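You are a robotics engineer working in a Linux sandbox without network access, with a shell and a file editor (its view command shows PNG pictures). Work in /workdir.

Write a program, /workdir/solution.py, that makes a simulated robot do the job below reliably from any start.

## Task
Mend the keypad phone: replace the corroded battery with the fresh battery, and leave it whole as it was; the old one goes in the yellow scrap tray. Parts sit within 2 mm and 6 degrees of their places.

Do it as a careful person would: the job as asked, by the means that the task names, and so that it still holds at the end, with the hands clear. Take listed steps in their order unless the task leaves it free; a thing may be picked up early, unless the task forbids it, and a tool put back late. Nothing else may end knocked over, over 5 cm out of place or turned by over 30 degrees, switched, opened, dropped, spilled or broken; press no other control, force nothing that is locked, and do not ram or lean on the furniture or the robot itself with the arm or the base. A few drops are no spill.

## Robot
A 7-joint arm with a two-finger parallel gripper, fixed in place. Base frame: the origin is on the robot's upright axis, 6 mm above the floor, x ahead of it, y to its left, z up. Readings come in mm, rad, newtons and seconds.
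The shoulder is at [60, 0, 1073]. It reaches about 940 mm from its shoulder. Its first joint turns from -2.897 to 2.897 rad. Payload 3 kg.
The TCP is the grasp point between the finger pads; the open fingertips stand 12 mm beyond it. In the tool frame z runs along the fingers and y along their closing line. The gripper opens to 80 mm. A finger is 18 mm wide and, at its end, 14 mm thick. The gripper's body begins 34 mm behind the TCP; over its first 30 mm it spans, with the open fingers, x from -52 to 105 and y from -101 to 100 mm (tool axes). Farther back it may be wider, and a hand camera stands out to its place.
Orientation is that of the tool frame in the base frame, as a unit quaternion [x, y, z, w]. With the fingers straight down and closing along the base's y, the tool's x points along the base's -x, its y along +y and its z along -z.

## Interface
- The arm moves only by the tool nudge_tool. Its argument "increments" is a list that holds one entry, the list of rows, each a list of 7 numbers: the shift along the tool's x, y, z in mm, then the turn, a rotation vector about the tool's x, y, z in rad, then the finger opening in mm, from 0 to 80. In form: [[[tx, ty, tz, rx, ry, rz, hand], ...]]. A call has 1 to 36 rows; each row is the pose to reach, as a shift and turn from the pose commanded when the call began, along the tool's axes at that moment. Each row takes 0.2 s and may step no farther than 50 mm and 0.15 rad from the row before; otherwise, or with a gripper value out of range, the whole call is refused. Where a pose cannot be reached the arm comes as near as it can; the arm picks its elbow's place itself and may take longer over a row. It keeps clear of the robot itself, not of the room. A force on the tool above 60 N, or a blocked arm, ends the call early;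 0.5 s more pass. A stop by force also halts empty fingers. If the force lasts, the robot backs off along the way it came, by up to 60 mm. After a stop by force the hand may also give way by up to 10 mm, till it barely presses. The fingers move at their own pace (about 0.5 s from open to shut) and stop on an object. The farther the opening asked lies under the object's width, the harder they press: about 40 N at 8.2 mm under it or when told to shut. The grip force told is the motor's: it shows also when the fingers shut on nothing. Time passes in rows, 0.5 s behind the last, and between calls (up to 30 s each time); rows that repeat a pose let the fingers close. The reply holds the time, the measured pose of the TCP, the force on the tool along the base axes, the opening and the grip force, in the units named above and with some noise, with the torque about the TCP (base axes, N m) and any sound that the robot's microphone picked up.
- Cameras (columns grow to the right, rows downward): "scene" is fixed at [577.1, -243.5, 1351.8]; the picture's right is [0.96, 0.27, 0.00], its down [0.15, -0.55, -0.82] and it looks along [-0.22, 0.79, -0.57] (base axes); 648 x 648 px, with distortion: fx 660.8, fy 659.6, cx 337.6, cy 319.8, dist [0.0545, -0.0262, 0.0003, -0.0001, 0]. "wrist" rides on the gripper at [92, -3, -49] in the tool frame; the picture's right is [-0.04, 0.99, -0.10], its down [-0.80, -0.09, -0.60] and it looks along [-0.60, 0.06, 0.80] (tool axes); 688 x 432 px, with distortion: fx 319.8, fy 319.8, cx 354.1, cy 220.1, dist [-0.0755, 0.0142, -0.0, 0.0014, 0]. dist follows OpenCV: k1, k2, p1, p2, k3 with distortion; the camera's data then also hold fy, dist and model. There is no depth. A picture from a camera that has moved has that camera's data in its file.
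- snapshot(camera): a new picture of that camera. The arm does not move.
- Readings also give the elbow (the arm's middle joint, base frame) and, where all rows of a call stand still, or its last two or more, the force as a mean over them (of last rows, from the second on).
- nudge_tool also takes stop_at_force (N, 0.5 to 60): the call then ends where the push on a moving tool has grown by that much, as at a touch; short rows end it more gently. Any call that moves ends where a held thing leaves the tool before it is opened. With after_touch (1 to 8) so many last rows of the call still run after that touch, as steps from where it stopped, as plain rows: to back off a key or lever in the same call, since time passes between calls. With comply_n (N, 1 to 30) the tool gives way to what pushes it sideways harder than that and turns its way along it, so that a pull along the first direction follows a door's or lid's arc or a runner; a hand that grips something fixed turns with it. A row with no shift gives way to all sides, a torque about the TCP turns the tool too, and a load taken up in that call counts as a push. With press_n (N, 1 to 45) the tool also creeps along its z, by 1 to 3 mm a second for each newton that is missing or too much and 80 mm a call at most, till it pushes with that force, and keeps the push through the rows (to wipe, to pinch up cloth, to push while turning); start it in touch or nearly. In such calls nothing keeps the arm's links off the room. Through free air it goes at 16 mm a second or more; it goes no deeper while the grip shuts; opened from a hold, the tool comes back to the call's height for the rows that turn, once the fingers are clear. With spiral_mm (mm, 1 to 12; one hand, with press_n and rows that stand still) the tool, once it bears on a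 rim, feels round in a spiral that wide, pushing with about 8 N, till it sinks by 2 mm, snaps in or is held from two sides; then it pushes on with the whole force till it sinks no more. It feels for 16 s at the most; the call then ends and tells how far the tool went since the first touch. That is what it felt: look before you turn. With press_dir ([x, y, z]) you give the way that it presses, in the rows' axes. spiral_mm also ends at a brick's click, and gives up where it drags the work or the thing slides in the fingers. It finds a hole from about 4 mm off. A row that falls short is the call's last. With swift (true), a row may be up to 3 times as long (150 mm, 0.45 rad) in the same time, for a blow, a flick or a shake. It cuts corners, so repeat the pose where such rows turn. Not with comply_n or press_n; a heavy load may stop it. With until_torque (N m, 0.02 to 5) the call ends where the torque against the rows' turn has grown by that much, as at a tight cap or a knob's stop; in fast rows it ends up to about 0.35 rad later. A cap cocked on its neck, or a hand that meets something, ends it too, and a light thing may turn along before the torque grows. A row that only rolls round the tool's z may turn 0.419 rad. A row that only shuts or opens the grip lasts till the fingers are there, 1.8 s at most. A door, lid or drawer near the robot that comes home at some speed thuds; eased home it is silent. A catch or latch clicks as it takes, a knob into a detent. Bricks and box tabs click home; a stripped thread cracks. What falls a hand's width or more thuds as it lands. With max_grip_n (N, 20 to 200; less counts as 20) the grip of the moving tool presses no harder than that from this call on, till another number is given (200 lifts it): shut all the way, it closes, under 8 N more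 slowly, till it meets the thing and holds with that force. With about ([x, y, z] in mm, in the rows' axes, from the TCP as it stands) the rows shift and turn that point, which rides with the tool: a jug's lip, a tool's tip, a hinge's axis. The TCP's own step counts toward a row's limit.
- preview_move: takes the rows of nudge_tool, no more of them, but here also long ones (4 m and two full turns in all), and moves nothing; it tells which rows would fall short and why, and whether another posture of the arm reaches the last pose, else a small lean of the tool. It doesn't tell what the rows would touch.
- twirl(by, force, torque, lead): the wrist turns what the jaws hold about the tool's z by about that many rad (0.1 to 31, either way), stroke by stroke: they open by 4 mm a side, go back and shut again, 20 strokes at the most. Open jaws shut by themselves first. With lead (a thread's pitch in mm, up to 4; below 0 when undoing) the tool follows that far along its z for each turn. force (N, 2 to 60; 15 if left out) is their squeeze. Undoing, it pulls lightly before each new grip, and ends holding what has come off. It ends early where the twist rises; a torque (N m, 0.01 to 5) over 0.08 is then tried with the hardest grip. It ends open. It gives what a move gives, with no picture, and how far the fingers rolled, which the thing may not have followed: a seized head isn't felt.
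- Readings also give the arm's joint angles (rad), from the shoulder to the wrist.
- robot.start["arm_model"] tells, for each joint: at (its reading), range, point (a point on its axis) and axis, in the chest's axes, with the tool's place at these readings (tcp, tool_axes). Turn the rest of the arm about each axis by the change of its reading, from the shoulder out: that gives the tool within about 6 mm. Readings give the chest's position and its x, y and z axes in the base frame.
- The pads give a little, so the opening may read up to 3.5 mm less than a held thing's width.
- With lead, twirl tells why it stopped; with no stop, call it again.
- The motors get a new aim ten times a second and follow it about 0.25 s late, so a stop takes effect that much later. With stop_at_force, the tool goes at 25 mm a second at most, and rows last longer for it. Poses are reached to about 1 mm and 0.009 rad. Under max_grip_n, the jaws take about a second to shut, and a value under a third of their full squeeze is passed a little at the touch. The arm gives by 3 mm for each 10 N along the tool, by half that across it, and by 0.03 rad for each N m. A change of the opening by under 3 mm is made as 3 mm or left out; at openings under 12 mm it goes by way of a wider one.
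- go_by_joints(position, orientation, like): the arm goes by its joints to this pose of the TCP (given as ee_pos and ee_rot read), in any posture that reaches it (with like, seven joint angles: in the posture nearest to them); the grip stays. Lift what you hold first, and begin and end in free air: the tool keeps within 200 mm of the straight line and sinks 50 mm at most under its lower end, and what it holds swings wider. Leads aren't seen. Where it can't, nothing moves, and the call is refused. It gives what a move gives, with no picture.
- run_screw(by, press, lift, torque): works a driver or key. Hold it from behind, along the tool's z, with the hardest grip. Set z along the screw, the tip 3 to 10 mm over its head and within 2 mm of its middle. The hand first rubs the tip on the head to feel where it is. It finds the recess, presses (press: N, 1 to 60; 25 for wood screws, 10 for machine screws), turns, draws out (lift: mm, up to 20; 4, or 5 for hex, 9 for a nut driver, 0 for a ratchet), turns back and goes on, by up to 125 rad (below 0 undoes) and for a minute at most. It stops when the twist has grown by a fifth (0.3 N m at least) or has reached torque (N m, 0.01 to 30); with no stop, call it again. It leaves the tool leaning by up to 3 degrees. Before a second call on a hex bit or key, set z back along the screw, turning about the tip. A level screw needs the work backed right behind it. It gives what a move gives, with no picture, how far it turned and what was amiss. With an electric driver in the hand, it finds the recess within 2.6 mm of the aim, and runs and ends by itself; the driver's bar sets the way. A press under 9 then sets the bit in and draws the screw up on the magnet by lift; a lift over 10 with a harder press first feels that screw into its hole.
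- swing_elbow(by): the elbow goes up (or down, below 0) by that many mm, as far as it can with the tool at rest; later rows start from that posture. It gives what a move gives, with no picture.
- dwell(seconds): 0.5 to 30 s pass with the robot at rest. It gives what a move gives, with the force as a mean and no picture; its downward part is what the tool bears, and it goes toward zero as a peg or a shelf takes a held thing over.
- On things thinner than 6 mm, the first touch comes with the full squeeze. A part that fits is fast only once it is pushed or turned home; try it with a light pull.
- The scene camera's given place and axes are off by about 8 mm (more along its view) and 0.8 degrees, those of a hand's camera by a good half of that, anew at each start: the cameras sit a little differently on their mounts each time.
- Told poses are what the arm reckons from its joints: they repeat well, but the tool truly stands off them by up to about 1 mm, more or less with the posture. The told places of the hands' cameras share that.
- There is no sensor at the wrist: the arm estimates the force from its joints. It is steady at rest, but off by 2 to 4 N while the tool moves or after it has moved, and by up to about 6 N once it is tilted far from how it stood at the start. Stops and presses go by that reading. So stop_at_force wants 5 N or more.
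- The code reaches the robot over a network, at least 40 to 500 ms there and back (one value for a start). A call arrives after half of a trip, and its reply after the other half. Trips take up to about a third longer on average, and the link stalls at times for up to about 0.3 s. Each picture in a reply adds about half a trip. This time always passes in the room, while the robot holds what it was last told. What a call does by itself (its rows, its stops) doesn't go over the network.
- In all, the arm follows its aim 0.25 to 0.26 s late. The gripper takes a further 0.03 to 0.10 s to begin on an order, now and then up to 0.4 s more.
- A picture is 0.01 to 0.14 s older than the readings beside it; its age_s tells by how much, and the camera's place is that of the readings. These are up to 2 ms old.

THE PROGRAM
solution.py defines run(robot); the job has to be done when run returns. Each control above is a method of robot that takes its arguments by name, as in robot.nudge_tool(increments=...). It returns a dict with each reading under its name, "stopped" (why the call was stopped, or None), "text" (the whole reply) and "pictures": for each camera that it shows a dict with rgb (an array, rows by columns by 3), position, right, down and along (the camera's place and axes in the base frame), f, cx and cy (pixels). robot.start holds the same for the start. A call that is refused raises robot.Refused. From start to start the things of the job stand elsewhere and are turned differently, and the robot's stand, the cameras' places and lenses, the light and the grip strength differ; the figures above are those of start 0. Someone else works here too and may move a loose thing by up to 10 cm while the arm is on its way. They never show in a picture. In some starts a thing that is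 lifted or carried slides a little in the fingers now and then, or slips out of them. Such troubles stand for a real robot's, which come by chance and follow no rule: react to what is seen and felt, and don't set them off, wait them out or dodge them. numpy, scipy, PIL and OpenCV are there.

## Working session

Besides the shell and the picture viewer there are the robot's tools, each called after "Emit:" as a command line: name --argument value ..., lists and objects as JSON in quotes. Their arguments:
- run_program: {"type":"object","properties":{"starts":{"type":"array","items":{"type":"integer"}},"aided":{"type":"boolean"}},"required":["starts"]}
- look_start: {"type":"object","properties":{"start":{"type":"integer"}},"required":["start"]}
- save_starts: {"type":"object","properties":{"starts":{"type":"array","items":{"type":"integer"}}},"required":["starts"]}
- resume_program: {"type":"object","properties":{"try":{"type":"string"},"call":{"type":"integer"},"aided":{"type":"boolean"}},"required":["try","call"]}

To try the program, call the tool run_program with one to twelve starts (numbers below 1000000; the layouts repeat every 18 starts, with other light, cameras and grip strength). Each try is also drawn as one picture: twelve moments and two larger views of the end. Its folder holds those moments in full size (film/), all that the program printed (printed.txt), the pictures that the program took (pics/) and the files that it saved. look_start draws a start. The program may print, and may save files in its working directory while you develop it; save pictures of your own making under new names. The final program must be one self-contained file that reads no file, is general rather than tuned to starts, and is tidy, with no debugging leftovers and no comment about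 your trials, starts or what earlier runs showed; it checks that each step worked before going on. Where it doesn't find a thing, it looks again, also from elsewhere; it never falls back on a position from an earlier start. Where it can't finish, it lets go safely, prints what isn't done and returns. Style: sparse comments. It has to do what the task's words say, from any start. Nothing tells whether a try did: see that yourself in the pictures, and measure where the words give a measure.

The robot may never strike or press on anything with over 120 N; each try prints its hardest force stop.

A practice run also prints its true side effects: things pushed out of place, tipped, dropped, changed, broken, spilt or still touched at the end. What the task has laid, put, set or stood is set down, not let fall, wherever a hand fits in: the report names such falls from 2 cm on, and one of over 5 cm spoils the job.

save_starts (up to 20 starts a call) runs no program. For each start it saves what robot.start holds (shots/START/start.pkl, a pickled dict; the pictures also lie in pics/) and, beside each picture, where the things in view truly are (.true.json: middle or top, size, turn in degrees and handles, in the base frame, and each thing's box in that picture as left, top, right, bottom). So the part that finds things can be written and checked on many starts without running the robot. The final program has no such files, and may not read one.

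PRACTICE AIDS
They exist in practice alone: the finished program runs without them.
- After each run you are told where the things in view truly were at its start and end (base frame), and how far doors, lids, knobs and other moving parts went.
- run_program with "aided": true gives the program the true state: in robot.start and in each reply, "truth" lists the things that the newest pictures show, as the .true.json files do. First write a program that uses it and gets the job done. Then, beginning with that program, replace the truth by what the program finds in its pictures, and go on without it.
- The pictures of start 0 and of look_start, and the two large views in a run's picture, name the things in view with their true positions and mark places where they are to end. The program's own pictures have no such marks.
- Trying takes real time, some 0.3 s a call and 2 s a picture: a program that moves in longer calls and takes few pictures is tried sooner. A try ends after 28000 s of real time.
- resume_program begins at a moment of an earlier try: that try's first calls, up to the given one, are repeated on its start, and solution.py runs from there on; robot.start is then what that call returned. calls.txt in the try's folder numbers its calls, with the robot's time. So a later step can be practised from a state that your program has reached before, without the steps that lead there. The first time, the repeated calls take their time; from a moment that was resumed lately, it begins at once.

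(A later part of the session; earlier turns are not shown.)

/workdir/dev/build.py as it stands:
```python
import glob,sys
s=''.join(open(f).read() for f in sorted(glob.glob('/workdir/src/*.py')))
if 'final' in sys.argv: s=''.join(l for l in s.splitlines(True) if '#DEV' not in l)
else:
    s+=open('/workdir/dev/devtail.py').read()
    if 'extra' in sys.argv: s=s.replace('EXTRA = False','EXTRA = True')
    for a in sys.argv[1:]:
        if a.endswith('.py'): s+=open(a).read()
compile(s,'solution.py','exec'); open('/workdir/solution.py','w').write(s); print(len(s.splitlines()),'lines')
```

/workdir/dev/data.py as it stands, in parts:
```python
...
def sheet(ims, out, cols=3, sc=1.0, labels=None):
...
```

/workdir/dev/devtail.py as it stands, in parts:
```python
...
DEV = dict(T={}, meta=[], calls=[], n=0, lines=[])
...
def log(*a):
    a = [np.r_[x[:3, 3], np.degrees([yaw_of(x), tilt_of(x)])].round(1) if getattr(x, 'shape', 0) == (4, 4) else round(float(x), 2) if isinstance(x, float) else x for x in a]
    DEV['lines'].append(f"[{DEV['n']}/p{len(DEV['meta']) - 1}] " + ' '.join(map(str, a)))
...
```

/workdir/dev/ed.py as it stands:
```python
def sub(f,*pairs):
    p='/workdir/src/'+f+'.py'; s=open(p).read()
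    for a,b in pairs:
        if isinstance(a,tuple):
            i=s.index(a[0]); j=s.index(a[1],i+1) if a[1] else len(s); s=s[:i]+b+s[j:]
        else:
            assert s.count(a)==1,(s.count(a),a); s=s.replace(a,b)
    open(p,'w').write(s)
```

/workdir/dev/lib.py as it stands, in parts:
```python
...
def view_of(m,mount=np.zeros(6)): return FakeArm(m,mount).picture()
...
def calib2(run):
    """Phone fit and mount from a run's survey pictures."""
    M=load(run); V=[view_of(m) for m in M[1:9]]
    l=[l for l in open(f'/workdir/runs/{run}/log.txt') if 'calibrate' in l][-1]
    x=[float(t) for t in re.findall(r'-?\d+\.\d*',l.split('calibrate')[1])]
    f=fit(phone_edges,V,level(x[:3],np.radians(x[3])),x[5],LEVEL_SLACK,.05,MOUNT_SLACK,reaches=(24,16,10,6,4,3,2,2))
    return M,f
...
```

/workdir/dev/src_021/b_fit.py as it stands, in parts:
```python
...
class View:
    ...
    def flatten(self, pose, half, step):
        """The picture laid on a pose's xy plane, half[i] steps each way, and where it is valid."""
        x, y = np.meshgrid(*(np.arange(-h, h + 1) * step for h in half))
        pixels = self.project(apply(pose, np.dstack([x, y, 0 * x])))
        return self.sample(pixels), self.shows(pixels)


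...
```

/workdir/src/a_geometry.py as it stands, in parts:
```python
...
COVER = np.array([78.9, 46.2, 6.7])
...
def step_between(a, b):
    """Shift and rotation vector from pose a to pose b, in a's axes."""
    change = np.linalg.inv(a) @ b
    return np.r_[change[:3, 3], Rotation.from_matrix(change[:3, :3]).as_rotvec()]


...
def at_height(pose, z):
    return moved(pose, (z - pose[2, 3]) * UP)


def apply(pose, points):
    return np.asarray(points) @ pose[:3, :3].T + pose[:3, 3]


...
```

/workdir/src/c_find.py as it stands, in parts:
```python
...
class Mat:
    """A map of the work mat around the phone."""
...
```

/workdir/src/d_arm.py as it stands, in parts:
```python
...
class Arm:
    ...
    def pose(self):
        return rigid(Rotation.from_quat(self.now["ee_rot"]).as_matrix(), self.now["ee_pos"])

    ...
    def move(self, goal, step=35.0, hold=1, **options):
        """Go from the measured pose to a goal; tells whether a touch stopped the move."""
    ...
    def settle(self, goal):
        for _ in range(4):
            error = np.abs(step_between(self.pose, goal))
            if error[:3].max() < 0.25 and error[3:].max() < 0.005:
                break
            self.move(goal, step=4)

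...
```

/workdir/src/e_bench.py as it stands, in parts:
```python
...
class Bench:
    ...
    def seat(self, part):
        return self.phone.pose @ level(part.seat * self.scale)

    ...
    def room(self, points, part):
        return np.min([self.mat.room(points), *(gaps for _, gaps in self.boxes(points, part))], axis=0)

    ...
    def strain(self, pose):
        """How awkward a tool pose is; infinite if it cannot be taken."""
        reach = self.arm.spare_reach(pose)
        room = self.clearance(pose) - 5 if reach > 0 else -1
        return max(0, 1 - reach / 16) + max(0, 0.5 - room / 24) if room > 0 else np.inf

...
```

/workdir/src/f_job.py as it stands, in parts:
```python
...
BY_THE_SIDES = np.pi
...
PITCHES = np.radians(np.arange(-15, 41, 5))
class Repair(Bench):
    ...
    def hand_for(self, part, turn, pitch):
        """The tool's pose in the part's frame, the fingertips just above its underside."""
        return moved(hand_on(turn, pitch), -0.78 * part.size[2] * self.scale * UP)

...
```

```bash
cd /workdir/runs && ls -d 028* 029* 030*; grep -v 'cand\|match' 029_start36/log.txt | cut -c1-200
```

```text
028_start32
029_start36
030_start35
[0/p-1] == take_off_cover 53.2
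[6/p2] located cover [393.3 462.4 752.4 -51.5  31.5] ('truth', [-2.7, -1.6, -12.6], -52.0, 32)
[6/p2] grasp cover [  0. -15.] inf -31.21 -13.57
[6/p2] slide cover 1.87 0.0 [109.86 -33.98   0.  ] [-58.27   0.     4.05   3.14  -0.     0.  ] 9.96
[10/p2]    touch [0.45 0.17 0.31] None
[12/p2] !! Trouble: the cover lay awkwardly and had to be pushed aside.
[13/p2] == take_off_cover 76.9
[20/p5] located cover [448.9 390.7 746.3 -29.7  12.3] ('truth', [-1.1, -0.3, -4.7], -30.0, 12)
[20/p5] grasp cover [180.   0.] 20.0 171.69 22.23
[20/p5] slide cover 1.42 270.0 [ -0.01 -55.     0.  ] [ 9.01 40.33 11.99  2.09 -2.09  0.26] 9.96
[24/p5]    touch [ 0.09  0.28 -0.14] None
[26/p5] !! Trouble: the cover lay awkwardly and had to be pushed aside.
[27/p5] == take_off_cover 101.4
[34/p8] located cover [439.  381.4 741.6 -37.7   0. ] ('truth', [-1.0, 0.4, 0.6], -38.0, 0)
[34/p8] !! take_off_cover True
[34/p8] == scrap_old_battery 110.4
[36/p9] old in bay [ 0.17 -0.08  0.15  0.    0.    0.  ] 1.0
[38/p10] located scrap tray [567.1 326.  750.5 -50.    0. ] ('truth', [-2.9, 1.0, -8.5], -47.0, 0)
[38/p10] grasp corroded battery [180.   0.] 0.0 174.7 27.55
[40/p11]    head [ 0.27 -0.09  0.09  0.    0.    0.05] 1.0
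[47/p11] grip 31.6 32.7 26.1
[48/p11]    pull [-0.03  0.44 -2.43] [-0.1  0.   0.1] None
[49/p11]    pull [-0.33  1.58  0.65] [-0.2  0.1  2.6] None
[50/p11]    pull [-0.16 -0.33  0.68] [-0.3  0.2  4.7] None
[52/p12]    head [ 0.22 -0.22 -0.18  0.    0.    0.  ] 1.0
[54/p12] !! Trouble: the part slipped out of the fingers.
[55/p12] == scrap_old_battery 137.4
[58/p13] located scrap tray [568.7 326.2 750.6 -50.    0. ] ('truth', [-1.3, 1.2, -8.4], -47.0, 0)
[64/p16] located corroded battery [493.3 421.1 745.9 -51.6   9.7] ('truth', [-0.7, 0.1, -5.1], -52.0, 13)
[64/p16] grasp corroded battery [180.   0.] 0.19 189.23 12.38
[66/p17]    still there [-1.03  0.15 -0.05 -0.04 -0.24 -0.02] 0.99
[73/p17] grip 31.6 32.7 25.7
[75/p17] !! Trouble: the part slipped out of the fingers.
[76/p17] == scrap_old_battery 166.4
[79/p18] located scrap tray [567.3 325.8 750.6 -50.    0. ] ('truth', [-2.7, 0.8, -8.4], -47.0, 0)
[85/p21] located corroded battery [556.2 339.4 742.3 -45.9   0. ] ('truth', [-0.8, 0.4, -0.7], -46.0, 0)
[85/p21] !! scrap_old_battery True
[85/p21] == fit_fresh_battery 176.4
[91/p24] located fresh battery [297.9 504.4 755.6 -53.1   0. ] ('truth', [-1.1, -0.6, 0.6], -53.0, 0)
[91/p24]    off seat [-85.83 -99.22  -8.06   0.     0.    -1.6 ]
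[91/p24] grasp fresh battery [180.   0.] 0.0 235.45 32.03
[93/p25]    still there [ 0.31 -0.15  0.05  0.01  0.14 -0.02] 1.0
[100/p25] grip 31.6 32.7 25.7
[101/p25] !! Trouble: the part slipped out of the fingers.
[102/p25] == fit_fresh_battery 198.9
[109/p28] located fresh battery [297.  498.8 755.2 -47.1   0. ] ('truth', [-1.0, -0.2, 0.2], -47.0, 0)
[109/p28]    off seat [ -82.02 -103.38   -8.45    0.      0.      4.38]
[109/p28] grasp fresh battery [180.   0.] 0.0 240.55 31.64
[111/p29]    still there [ 0.23  0.04  0.19  0.03  0.31 -0.11] 1.0
[115/p29] grip 31.6 32.7 26.1
[116/p29] !! Trouble: the part slipped out of the fingers.
[117/p29] == fit_fresh_battery 218.2
[124/p32] located fresh battery [298.1 499.6 755.7 -46.5   0. ] ('truth', [-0.9, -0.4, 0.7], -47.0, 0)
[124/p32]    off seat [ -81.91 -102.09   -8.02    0.      0.      4.94]
[124/p32] grasp fresh battery [180.   0.] 0.0 239.44 32.08
[126/p33]    still there [ 0.56 -0.16 -0.1   0.02  0.04 -0.  ] 1.0
[133/p33] grip 31.6 32.7 25.8
[136/p34]    in hand [ 0.75 -0.48 -0.02  0.01  0.13  0.1 ] 1.0
[136/p34]    head [-0.15 -0.26  0.01  0.    0.    0.04] 1.0
[145/p35]    in hand [ 0.16 -0.05  0.1  -0.   -0.08  0.02] 1.0
[145/p35]    head [0.01 0.15 0.04 0.   0.   0.03] 1.0
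[154/p35]    lowered [ 0.78 -0.51 -1.91  0.   -0.04  0.01] [-0.61  1.03  3.78]
[156/p35] push [-3.44  0.07  9.18] [-0.25  0.31  1.3 ] [-0.09  0.07 -3.2 ]
[157/p35]    pushed [ 0.53 -0.2  -0.61 -0.05 -0.15  0.01] [-1.9  2.   4.5]
[159/p35] == fit_fresh_battery 266.3
[166/p38] located fresh battery [429.2 499.7 764.8 -51.7   0. ] ('truth', [-0.8, -0.3, -0.2], -52.0, 2)
[166/p38]    off seat [-0.25  0.77  1.09  0.    0.   -0.24]
[166/p38] !! fit_fresh_battery True
[166/p38] == close_phone 273.2
[172/p41] located cover [438.7 381.5 741.5 -37.7   0. ] ('truth', [-1.3, 0.5, 0.5], -38.0, 0)
[172/p41]    off seat [101.78 -65.48 -24.05   0.     0.    13.67]
[172/p41] grasp cover [ 0. 20.] 4.87 76.88 18.46
[174/p42]    still there [ 0.57  0.3   0.26  0.09 -0.01 -0.05] 0.98
[176/p42] !! Trouble: a finger finds no room beside the cover.
[177/p42] == close_phone 294.4
[184/p45] located cover [438.9 381.5 742.1 -37.7   0. ] ('truth', [-1.1, 0.5, 1.1], -38.0, 0)
[184/p45]    off seat [101.96 -65.39 -23.44   0.     0.    13.62]
[184/p45] grasp cover [ 0. 20.] 7.87 76.79 19.07
[186/p46]    still there [-0.41  0.42  0.1   0.06  0.07 -0.04] 0.98
[193/p46] !! Trouble: the arm was stopped: stopped in row 1: the force on the tool passed its limit at 60 N (the readings are from after the stop); the commanded pose is now the measured one.
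[194/p46] == close_phone 324.9
[201/p49] located cover [454.8 379.5 741.8 -20.5   0. ] ('truth', [-1.2, 0.5, 0.8], -21.0, 0)
[201/p49]    off seat [113.45 -54.16 -23.71   0.     0.    30.74]
[201/p49] grasp cover [ 0. 20.] 10.89 104.84 16.67
[201/p49] slide cover 3.17 0.0 [ 33.44 -10.34   0.  ] [-58.27   0.     6.86   0.    -3.14  -0.  ] 2.0
[205/p49]    touch [ 0.27 -0.19 -0.27] None
[207/p49] !! Trouble: the cover lay awkwardly and had to be pushed aside.
[208/p49] == close_phone 355.4
[215/p52] located cover [476.3 369.1 741.8 -20.7   0. ] ('truth', [-0.7, 0.1, 0.8], -21.0, 0)
[215/p52]    off seat [134.97 -43.85 -23.7    0.     0.    30.59]
[215/p52] grasp cover [180.   0.] 0.0 154.23 17.1
[217/p53]    still there [ 0.33  0.22  0.06  0.06 -0.18 -0.09] 0.79
[220/p53] grip 45.1 46.0 26.0
[223/p54]    in hand [ 0.15 -0.42 -0.57  0.12  0.55  0.18] 0.95
[223/p54]    head [-0.12  0.16 -0.05  0.    0.   -0.03] 0.82
[232/p55]    in hand [ 0.04 -0.02 -0.    0.05  0.03 -0.01] 0.93
[232/p55]    head [-0.13 -0.23 -0.04  0.    0.   -0.03] 0.8
[239/p55]    lowered [ 0.28 -0.16 -1.02  0.08 -0.42 -0.01] [ 1.03 -1.08  1.73]
[245/p55]    heard snap
[246/p55] push [-0.54 -4.4  17.09] [0.09 0.2  2.6 ] [ -0.22  -3.03 -10.63]
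[247/p55]    pushed [ 0.3   0.11  1.48  0.23 -0.37 -0.01] [ 3.9 -2.9  1.7]
[249/p55] == close_phone 410.0
[256/p58] located cover [426.6 502.3 765.4 -51.7   0. ] ('truth', [-0.4, 0.3, 0.4], -52.0, 0)
[256/p58]    off seat [ 0.06  0.38  0.01  0.    0.   -0.16]
[256/p58] !! close_phone True
[256/p58] == stand_back 416.9
[258/p59] !! stand_back True
```

```bash
cd /workdir/runs && grep -v 'cand\|match' 030_start35/log.txt | cut -c1-200; echo; grep -v 'cand\|match' 028_start32/log.txt | cut -c1-200
```

```text
[0/p-1] == close_phone 239.9
[6/p2] located cover [360.1 521.9 747.2 -40.1   0. ] ('truth', [0.1, -0.1, 1.2], -40.0, 0)
[6/p2]    off seat [ 54.86 -80.81 -22.9    0.     0.    -0.14]
[6/p2] grasp cover [180.   0.] 20.0 190.13 18.12
[6/p2] slide cover 0.45 180.0 [-52.54 -16.25   0.  ] [56.59  0.    7.36  3.14  0.    0.  ] 2.0
[10/p2]    touch [ 0.46  0.74 -0.03] None
[12/p2] !! Trouble: the cover lay awkwardly and had to be pushed aside.
[13/p2] == close_phone 264.6
[20/p5] located cover [322.8 545.1 747.1 -41.3   0. ] ('truth', [-0.2, 0.1, 1.1], -41.0, 0)
[20/p5]    off seat [ 11.38 -86.99 -22.93   0.     0.    -1.26]
[20/p5] grasp cover [180.   0.] 0.0 187.07 18.09
[22/p6]    still there [ 0.4  -0.02 -0.13  0.01 -0.03 -0.03] 1.0
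[24/p6] !! Trouble: a finger finds no room beside the cover.
[25/p6] == close_phone 282.6
[32/p9] located cover [322.8 545.  747.  -41.3   0. ] ('truth', [-0.2, 0.0, 1.0], -41.0, 0)
[32/p9]    off seat [ 11.39 -87.09 -23.1    0.     0.    -1.25]
[32/p9] grasp cover [180.   0.] 3.0 187.13 17.92
[34/p10]    still there [ 0.37  0.17 -0.09  0.02 -0.06 -0.05] 1.0
[40/p10] grip 43.2 44.0 36.2
[43/p11]    in hand [ 0.67 -0.08 -0.54  0.14  0.07  0.14] 0.95
[43/p11]    head [ 0.13 -0.18 -0.36  0.    0.    0.02] 1.0
[52/p12]    in hand [-0.14 -0.03 -0.1   0.12  0.27 -0.07] 0.99
[52/p12]    head [-0.    0.15  0.15  0.    0.   -0.08] 0.98
[56/p12]    lowered [ 0.1  -0.19 -0.57  0.08 -0.15  0.27] [-0.58 -1.93  1.39]
[62/p12]    heard snap
[63/p12] push [-0.25 -3.62 18.11] [0.19 0.22 1.2 ] [ -0.72  -2.33 -10.59]
[64/p12]    pushed [ 0.29  0.03  0.64  0.18 -0.19  0.27] [ 0.6 -2.9  2.9]
[66/p12] == close_phone 336.7
[73/p15] located cover [369.9 618.9 769.9 -40.5   0. ] ('truth', [-0.1, -0.1, 0.9], -40.0, 0)
[73/p15]    off seat [-0.13 -0.18  0.01  0.    0.   -0.44]
[73/p15] !! close_phone True
[73/p15] == stand_back 344.1
[75/p16] !! stand_back True

[0/p-1] == close_phone 192.3
[6/p2] located cover [363.5 564.9 767.4 -51.6  29.3] ('truth', [-1.5, -1.1, -10.6], -52.0, 30)
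[6/p2]    off seat [ -8.54 -51.65 -13.82  29.18  -0.82   0.11]
[6/p2] grasp cover [  0. -15.] inf -29.72 -10.27
[6/p2] slide cover 1.3 180.0 [-90.76 -28.07   0.  ] [59.38  0.    4.27  3.14 -0.    0.  ] 10.19
[10/p2]    touch [ 0.16 -0.02  0.65] None
[12/p2] !! Trouble: the cover lay awkwardly and had to be pushed aside.
[13/p2] == close_phone 216.3
[20/p5] located cover [332.7 628.1 762.5 -87.4  10.8] ('truth', [-0.3, 0.1, -4.5], -87.0, 10)
[20/p5]    off seat [-77.18 -36.51 -18.68   8.94  -6.34 -35.25]
[20/p5] grasp cover [180.   0.] 20.0 115.73 25.28
[20/p5] slide cover 1.16 0.0 [109.86 -33.98   0.  ] [-59.32  -0.     0.94   3.14  -0.     0.  ] 2.0
[24/p5] !! Trouble: the cover lay awkwardly and had to be pushed aside.
[25/p5] == close_phone 237.6
[32/p8] located cover [332.8 628.1 762.8 -87.3  10.7] ('truth', [-0.2, 0.1, -4.2], -87.0, 10)
[32/p8]    off seat [-77.1  -36.48 -18.44   8.91  -6.2  -35.21]
[32/p8] grasp cover [180.  30.] 2.12 10.72 5.35
[34/p9]    still there [-0.19 -0.38 -0.09 -0.08  0.05 -0.04] 1.0
[37/p9] grip 46.4 47.3 36.2
[40/p10]    in hand [ 0.    0.1  -3.5   0.    0.69  0.06] 0.73
[40/p10]    head [-0.24  0.06  0.35  0.    0.    0.01] 0.77
[49/p11]    in hand [-0.04  0.   -0.01  0.01  0.03 -0.05] 0.73
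[49/p11]    head [ 0.12 -0.09 -0.16  0.    0.   -0.04] 0.77
[58/p11]    lowered [ 0.71 -0.31 -0.44  0.45 -0.15 -0.08] [1.12 1.2  2.73]
[64/p11]    heard snap
[64/p11] push [-1.89 -4.88 19.26] [-0.79  0.25  0.7 ] [-0.02 -0.75 -9.6 ]
[65/p11]    pushed [-0.02  0.    0.3   0.45 -0.15 -0.08] [0.5 0.2 3.3]
[67/p11] == close_phone 289.3
[74/p14] located cover [409.4 590.4 781.2 -51.2   0. ] ('truth', [0.4, 0.4, 0.2], -51.0, 0)
[74/p14]    off seat [ 0.2   0.17 -0.18  0.    0.    0.38]
[74/p14] !! close_phone True
[74/p14] == stand_back 296.1
[76/p15] !! stand_back True
```

```bash
cd /workdir/runs && grep -E '^\[(17[3-7]|18[5-9]|19[0-4])\]' 029_start36/moves.txt | cut -c1-330; echo; grep -E '^\[(2[1-5]|3[3-9])\]' 030_start35/moves.txt | cut -c1-330; echo;  grep -E '^\[(2[1-5])\]' 028_start32/moves.txt | cut -c1-330
```

```text
[173] t285.9 n27 [9.893, 13.871, 13.974, 0.552, 0.002, -3.09, 80.0] {} -> [438.4, 381.8, 791.5] F [0.07, -0.11, -0.83] w 79.6 g 0.1  
[175] t287.5 n3 [0.0, 0.0, -0.0, 0.0, -0.0, -0.0, 57.986] {} -> [438.3, 381.8, 791.5] F [-0.29, 0.28, -1.43] w 57.6 g 0.1  
[176] t292.6 n22 [-14.215, 0.181, 38.325, -0.002, -0.003, -0.005, 57.986] {'stop_at_force': 8} -> [439.1, 382.1, 754.4] F [0.7, -1.9, -0.6] w 57.4 g 0.1  stopped in row 22: the force on the tool changed by as much as was asked; the commanded pose now lies on the row's line, as far along as the tool got
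[177] t294.4 n6 [11.459, 0.238, -31.557, 0.0, -0.0, -0.0, 57.986] {} -> [438.8, 382.3, 787.9] F [-0.6, -0.6, -1.0] w 57.6 g 0.1  
[185] t311.7 n27 [9.569, 13.77, 13.331, -0.548, 0.002, 3.091, 80.0] {} -> [438.9, 381.9, 792.1] F [2.0, -0.25, 1.87] w 79.6 g 0.2  
[187] t313.2 n3 [0.0, 0.0, 0.0, -0.0, 0.0, -0.0, 57.986] {} -> [438.9, 381.9, 792.1] F [2.52, 0.32, 1.81] w 57.6 g 0.0  
[188] t318.2 n22 [-14.072, -0.479, 38.362, 0.002, -0.004, 0.002, 57.986] {'stop_at_force': 8} -> [439.1, 381.6, 754.2] F [-1.8, -2.3, 6.9] w 57.1 g 0.1  
[189] t319.2 n2 [-0.617, -0.274, 2.926, 0.004, 0.001, 0.004, 57.986] {} -> [439.1, 381.6, 753.7] F [-3.5, -4.6, 13.3] w 56.9 g 0.0  
[190] t320.2 n2 [-0.445, -0.299, 2.453, 0.014, 0.002, 0.008, 57.986] {} -> [439.2, 382.0, 754.1] F [-2.0, -5.8, 19.0] w 56.4 g 0.1  
[191] t321.2 n2 [-0.742, -0.656, 2.772, 0.006, 0.001, 0.0, 57.986] {} -> [439.3, 381.8, 754.0] F [-4.0, -4.1, 25.4] w 56.5 g 0.0  
[192] t322.2 n2 [-0.522, -0.557, 2.747, 0.005, -0.001, 0.004, 57.986] {} -> [438.8, 381.7, 753.5] F [-3.8, -4.9, 28.8] w 56.5 g 0.0  
[193] t323.1 n4 [-0.0, 0.0, 0.0, -0.0, 0.0, -0.0, 0.0] {'max_grip_n': 40} -> [439.8, 381.7, 752.8] F [-3.09, -6.71, 30.15] w 45.1 g 25.8  stopped in row 1: the force on the tool passed its limit at 60 N (the readings are from after the stop); the commanded pose is now the measured one
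[194] t324.9 n6 [12.154, 0.54, -33.139, 0.0, 0.0, -0.0, 0.0] {} -> [440.5, 382.7, 788.4] F [1.3, -0.2, -0.9] w 0.0 g 20.7  

[21] t274.2 n3 [12.011, -1.192, 24.576, 0.008, 0.004, 0.003, 80.0] {} -> [322.8, 545.1, 794.0] F [-0.69, 0.2, 0.48] w 80.0 g 0.0  
[23] t276.3 n3 [0.0, 0.0, 0.0, 0.0, 0.0, 0.0, 56.027] {} -> [322.8, 544.9, 794.0] F [-0.99, 0.25, 0.32] w 56.0 g 0.0  
[24] t280.9 n21 [-0.257, -0.133, 39.834, -0.001, -0.004, 0.001, 56.027] {'stop_at_force': 8} -> [322.9, 545.8, 760.8] F [-1.7, -1.0, 2.8] w 56.0 g 0.1  stopped in row 20: the force on the tool changed by as much as was asked; the commanded pose now lies on the row's line, as far along as the tool got
[25] t282.6 n5 [0.11, -0.041, -29.326, 0.0, 0.0, -0.0, 56.027] {} -> [323.5, 545.1, 789.5] F [-1.6, 0.6, -0.9] w 56.0 g 0.1  
[33] t291.9 n3 [11.36, -1.35, 23.743, -0.003, -0.001, -0.002, 80.0] {} -> [323.2, 544.7, 794.2] F [-0.25, 0.45, 0.53] w 80.0 g 0.0  
[35] t294.1 n3 [0.0, 0.0, 0.0, 0.0, -0.0, -0.0, 56.027] {} -> [323.2, 544.8, 794.3] F [-0.51, 0.49, 0.77] w 56.0 g 0.1  
[36] t299.2 n22 [-0.423, -0.001, 40.312, 0.003, 0.001, -0.001, 56.027] {'stop_at_force': 8} -> [322.4, 545.0, 754.4] F [-0.9, 0.0, -0.1] w 56.0 g 0.1  
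[37] t300.3 n2 [0.264, -0.277, 0.41, 0.003, 0.001, -0.001, 56.027] {} -> [322.7, 545.1, 754.1] F [-0.5, 0.0, 0.0] w 56.0 g 0.0  
[38] t301.4 n2 [0.104, -0.001, 0.111, -0.004, -0.0, 0.005, 56.027] {} -> [322.6, 545.1, 754.1] F [-0.5, 0.0, 0.0] w 56.0 g 0.1  
[39] t302.5 n2 [0.179, -0.067, 0.112, -0.004, -0.0, 0.005, 56.027] {} -> [322.6, 545.1, 754.0] F [-0.5, 0.5, -0.1] w 56.0 g 0.0  

[21] t226.5 n3 [-41.787, -2.886, 28.715, -0.001, -0.007, -0.003, 80.0] {} -> [330.3, 686.9, 801.3] F [1.1, -1.1, 0.5] w 80.0 g 0.1  
[22] t229.9 n3 [-0.0, -0.0, 0.0, 0.0, 0.0, 0.0, 0.0] {} -> [330.2, 687.0, 801.5] F [1.25, -0.08, 0.25] w 0.0 g 33.0  
[23] t234.8 n21 [-0.33, 0.389, 38.042, -0.004, 0.001, 0.002, 0.0] {'stop_at_force': 8} -> [330.1, 688.2, 766.3] F [-1.0, -1.0, 1.1] w 0.0 g 32.3  stopped in row 21: the force on the tool changed by as much as was asked; the commanded pose now lies on the row's line, as far along as the tool got
[24] t236.6 n4 [-0.104, 0.196, -34.997, -0.0, 0.0, -0.0, 0.0] {} -> [330.4, 687.9, 800.9] F [-0.3, -0.3, -0.3] w 0.0 g 32.5  
[25] t237.6 n2 [-0.002, 0.001, -0.382, 0.0, -0.0, 0.0, 0.0] {} -> [330.0, 688.1, 801.0] F [0.1, 0.1, -0.4] w 0.0 g 32.5  
```

```bash
cd /workdir/dev && cat data.py; python3 data.py 2 1 029_start36:41,42,46,49 030_start35:6 028_start32:5
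```

```text
import pickle, glob, cv2, numpy as np, json
def load(run):
    M = pickle.load(open(f'/workdir/runs/{run}/meta.pkl', 'rb'))
    fs = sorted(glob.glob(f'/workdir/runs/{run}/pics/*_wrist.png'))[1:]
    assert len(fs) == len(M), (len(fs), len(M))
    for m, f in zip(M, fs): m['file'] = f
    return M
def pic(m): return dict(m['cam'], rgb=cv2.imread(m['file'])[..., ::-1].copy())
def sheet(ims, out, cols=3, sc=1.0, labels=None):
    ims = [cv2.resize(i, None, fx=sc, fy=sc, interpolation=cv2.INTER_CUBIC if sc > 1 else cv2.INTER_AREA) for i in ims]
    h = max(i.shape[0] for i in ims); w = max(i.shape[1] for i in ims)
    M = np.zeros(((len(ims) + cols - 1) // cols * h, cols * w, 3), np.uint8)
    for k, i in enumerate(ims):
        if i.ndim == 2: i = np.dstack([i] * 3)
        i = np.ascontiguousarray(i)
        if labels: cv2.putText(i, str(labels[k]), (3, 13), 0, 0.45, (255, 255, 0), 1)
        M[k // cols * h:k // cols * h + i.shape[0], k % cols * w:k % cols * w + i.shape[1]] = i
    cv2.imwrite(out, M[..., ::-1])
if __name__ == '__main__':
    import sys
    ims = []; L = []
    for a in sys.argv[3:]:
        run, tags = a.split(':')
        for k, m in enumerate(load(run)):
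            if m['tag'] in tags.split(',') or str(k) in tags.split(','): ims.append(pic(m)['rgb']); L.append(f"{run} {k} {m['tag']}")
    sheet(ims, '/workdir/pics/m.png', int(sys.argv[1]), float(sys.argv[2]), L)
```

View /workdir/pics/m.png

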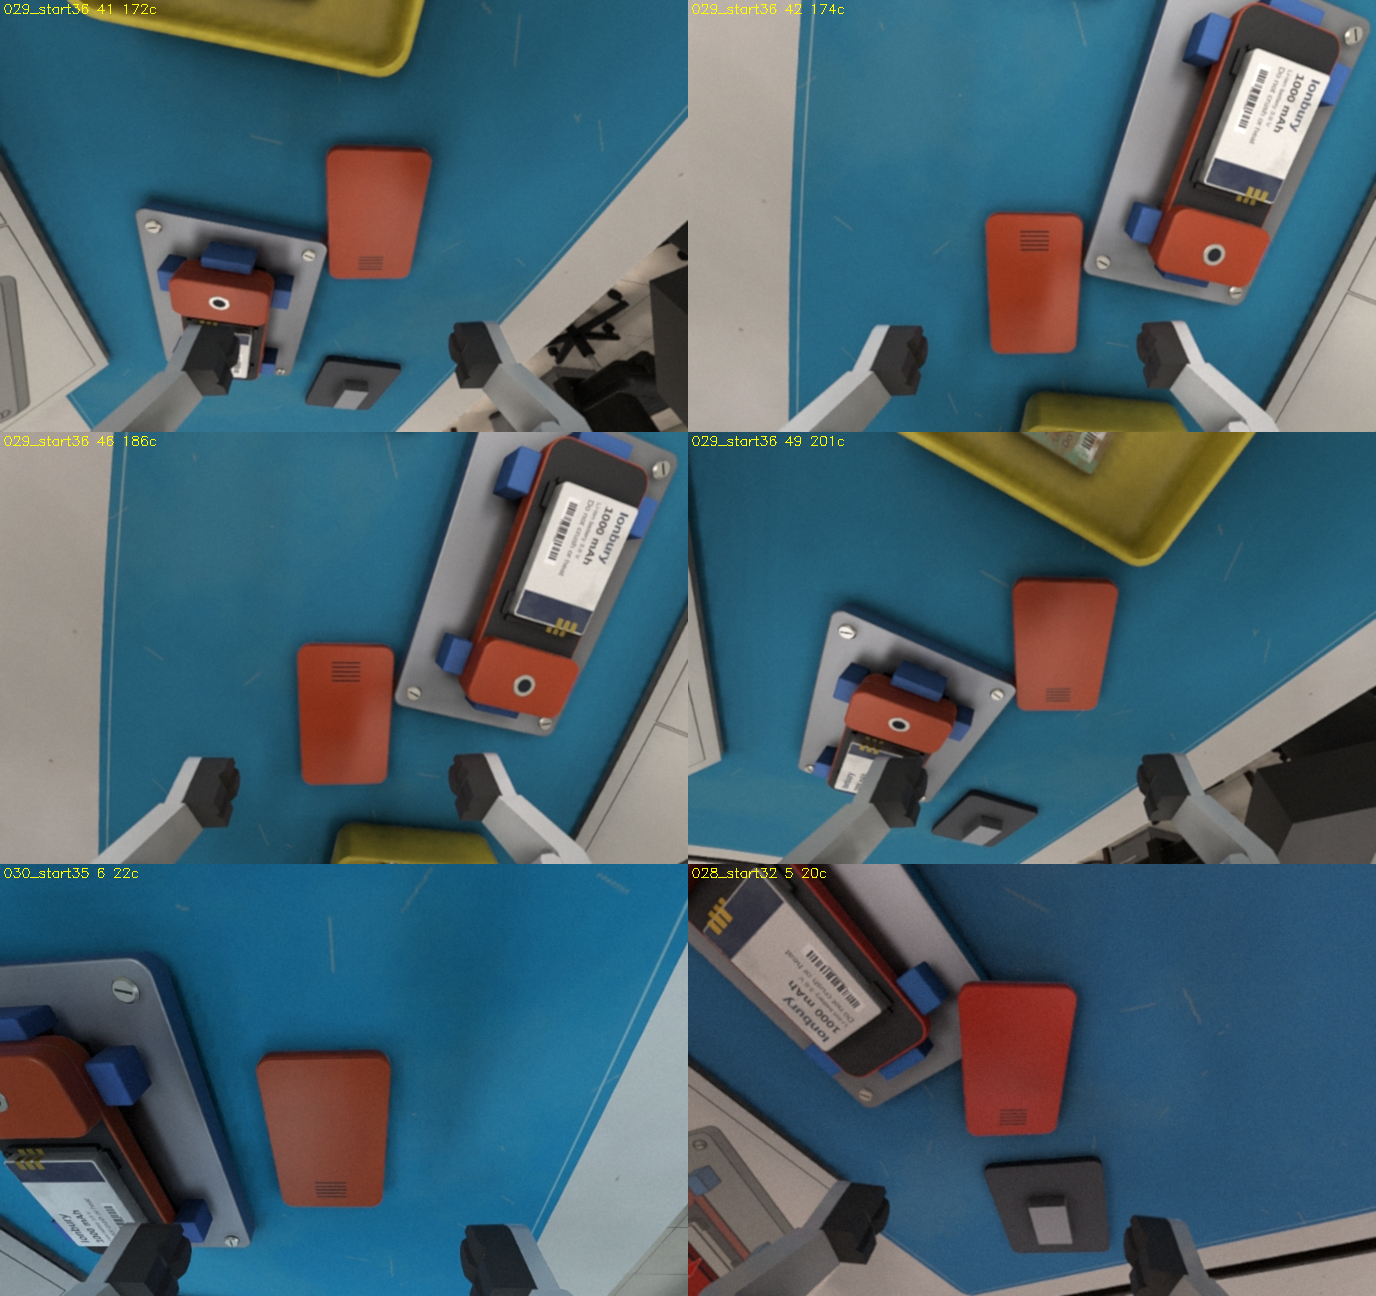

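```bash
cd /workdir/dev && cat lib.py | head -60; cat > z7.py <<'E'
from lib import *
import lib
lib.VERBOSE=False
ims=[]
for run in ['024_start32','024_start35']:
    M,f=calib2(run); V=[view_of(m,f.mount) for m in M[1:9]]
    fr=at_height(f.pose,f.pose[2,3]-31*f.scale)
    mat=Mat(V[:3],fr)
    rgb,_=V[1].flatten(fr,(280,200),1.0)
    x,y=np.meshgrid(np.arange(-280,281),np.arange(-200,201))
    r=mat.room(apply(fr,np.c_[x.ravel(),y.ravel(),0*x.ravel()])).reshape(x.shape)
    im=np.ascontiguousarray(rgb.clip(0,255).astype(np.uint8))
    cv2.drawContours(im,cv2.findContours((r<2).astype(np.uint8),cv2.RETR_LIST,cv2.CHAIN_APPROX_NONE)[0],-1,(255,255,0),1)
    ims.append(im[::-1])
import data
data.sheet(ims,'/workdir/pics/m.png',2,1.3)
E
python3 z7.py
```

```text
import sys, glob; sys.path.insert(0, '/workdir/dev')
from data import *
for f in sorted(glob.glob('/workdir/src/*.py')): exec(compile(open(f).read(), f, 'exec'))
np.set_printoptions(suppress=True, precision=2, linewidth=200)
def true_pose(m, name):
    x = m['truth'][name]; return level([*x['centre'][:2], (x['foot_top_z'][1] * 2 + x['centre'][2] + x['size'][2] / 2) / 3], np.radians(x['yaw']))
def tool(m): return rigid(Rotation.from_quat(m['quat']).as_matrix(), m['pos'])
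def overlay(v, model, f, z=3, pad=20):
    eye = apply(np.linalg.inv(f.pose), v.eye) / f.scale
    P = np.vstack([v.project(apply(f.pose, p * f.scale)) for p, _, _ in model(eye)])
    lo = np.maximum(P.min(0) - pad, 0).astype(int); hi = np.minimum(P.max(0) + pad, v.rgb.shape[1::-1]).astype(int)
    im = cv2.resize(v.rgb.astype(np.uint8)[lo[1]:hi[1], lo[0]:hi[0]], None, fx=z, fy=z, interpolation=cv2.INTER_CUBIC)
    for p in P: cv2.circle(im, tuple(np.round((p - lo + 0.5) * z - 0.5).astype(int).tolist()), 1, (0, 255, 0), -1)
    return im
def log(*a):
    if VERBOSE: print(*[np.r_[x[:3,3],np.degrees([yaw_of(x),tilt_of(x)])].round(1) if getattr(x,'shape',0)==(4,4) else x for x in a])
VERBOSE=True
class FakeArm(Arm):
    def __init__(s,m,mount):
        s.now=dict(ee_pos=m['pos'],ee_rot=m['quat'],gripper_width=m['width']); s.mount=mount; s.m=m; s.robot=s
        s.camera=np.linalg.inv(s.pose)@View(pic(m)).told
    def snapshot(s,camera): return dict(pictures=dict(wrist=pic(s.m)))
def view_of(m,mount=np.zeros(6)): return FakeArm(m,mount).picture()
battery_edges=fresh_edges
import re
def calib2(run):
    """Phone fit and mount from a run's survey pictures."""
    M=load(run); V=[view_of(m) for m in M[1:9]]
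    l=[l for l in open(f'/workdir/runs/{run}/log.txt') if 'calibrate' in l][-1]
    x=[float(t) for t in re.findall(r'-?\d+\.\d*',l.split('calibrate')[1])]
    f=fit(phone_edges,V,level(x[:3],np.radians(x[3])),x[5],LEVEL_SLACK,.05,MOUNT_SLACK,reaches=(24,16,10,6,4,3,2,2))
    return M,f
def lines(run,pat):
    out=[]
    for l in open(f'/workdir/runs/{run}/log.txt'):
        if re.search(pat,l): out.append((int(re.match(r'\[\d+/p(-?\d+)',l)[1]),[float(t) for t in re.findall(r'-?\d+\.\d*',l)],l))
    return out
def runs(*ns): return sorted([d.split('/')[-1] for n in ns for d in glob.glob(f'/workdir/runs/{n}_*')],key=lambda d:int(d.split('start')[-1]))
```

View /workdir/pics/m.png

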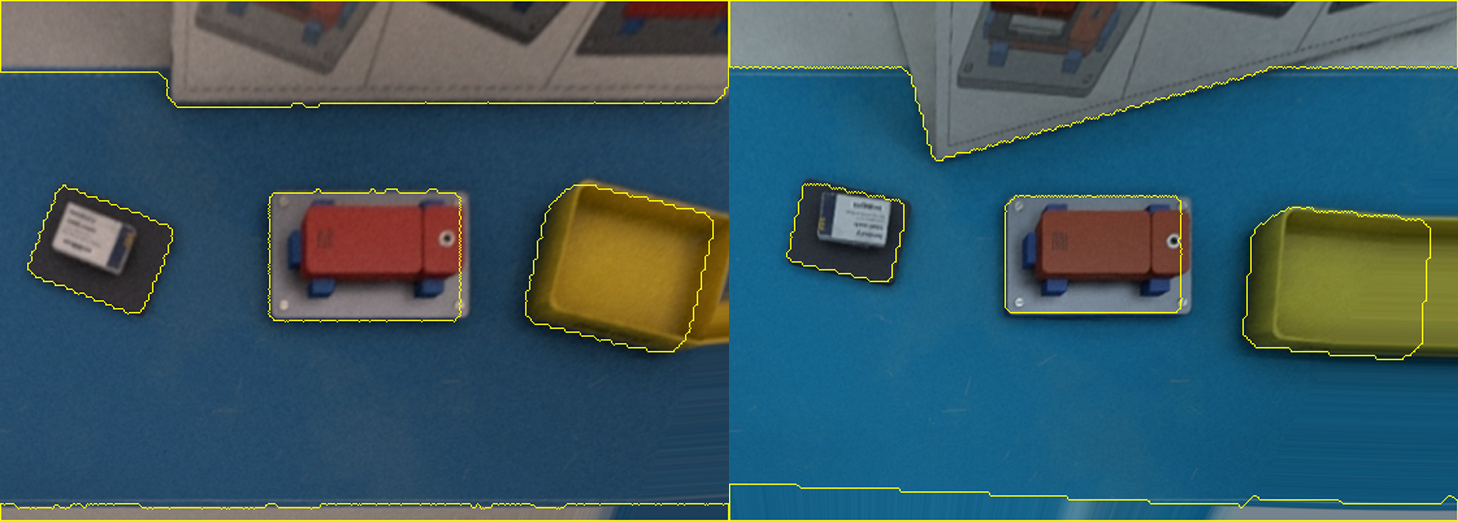

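```bash
cd /workdir/dev && cp -r ../src src_030 && cat > e13.py <<'E'
from ed import sub
sub('a_geometry',("JIG_PLATE = np.array([148.0, 88.0, 8.0])","JIG_PLATE = np.array([147.0, 96.0, 8.5])"),
    ("JIG_BLOCKS = np.array([126.0, 64.0, 22.0])","JIG_BLOCKS = np.array([128.0, 68.0, 22.0])"))
sub('d_arm',("product((-9, 9), np.r_[-reach, reach], [12])","product((-9, 0, 9), np.r_[-reach, reach], [12])"),
    ("reach = opening / 2 + np.array([0, 14])","reach = opening / 2 + np.array([0, 7, 14])"),
    ('''    def settle(self, goal):
        for _ in range(4):
            error = np.abs(step_between(self.pose, goal))
            if error[:3].max() < 0.25 and error[3:].max() < 0.005:
                break
''','''    def settle(self, goal):
        """Correct the pose finely, unless something is in the way."""
        rest = self.force
        for _ in range(4):
            error = np.abs(step_between(self.pose, goal))
            there = error[:3].max() < 0.25 and error[3:].max() < 0.005
            if there or np.linalg.norm(self.force - rest) > 9:
                break
'''))
sub('e_bench',("5.0 * (self.mat.room(points) < 2)","5.0 * (self.mat.room(points) < 6)"),("np.where(gaps < 2,","np.where(gaps < 3,"))
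sub('f_job',("        self.seat_pitch = {}\n",""),("            self.seat_pitch[part.size[0]] = pitch\n",""),
    ("self.seat_pitch[part.size[0]]","self.seat_pitch(part)"),("self.seat_pitch[COVER[0]]","self.seat_pitch(self.cover)"),
    ('''    def span(self, part, turn):''','''    def seat_pitch(self, part):
        """The handiest pitch for holding a part in its seat."""
        def cost(pitch):
            return self.strain(self.seat(part) @ self.hand_for(part, BY_THE_SIDES, pitch)) + 1.25 * abs(pitch)

        return min(PITCHES, key=cost)

    def span(self, part, turn):'''),
    ('''        if arm.move(grasp, step=2, stop_at_force=8) and arm.pose[2, 3] > grasp[2, 3] + 1.5:
''','''        touched = arm.move(grasp, step=2, stop_at_force=8)
        log('   descent', touched, arm.pose[2, 3] - grasp[2, 3])  #DEV
        if arm.pose[2, 3] > grasp[2, 3] + (1.5 if touched else 2.2):
'''))
E
python3 e13.py && python3 build.py && cat sm.py
```

```text
1462 lines
import sys,glob,re
pat=sys.argv[2] if len(sys.argv)>2 else '!!'
for d in sorted(glob.glob(f'/workdir/runs/{sys.argv[1]}_*'),key=lambda d:int(d.split('start')[-1])):
    L=[re.sub(r'\s+',' ',l)[:int(sys.argv[3]) if len(sys.argv)>3 else 110] for l in open(d+'/log.txt') if re.search(pat,l)]
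    print(d.split('_')[-1],*L,sep='\n  ' if len(L)>2 else ' ')
```

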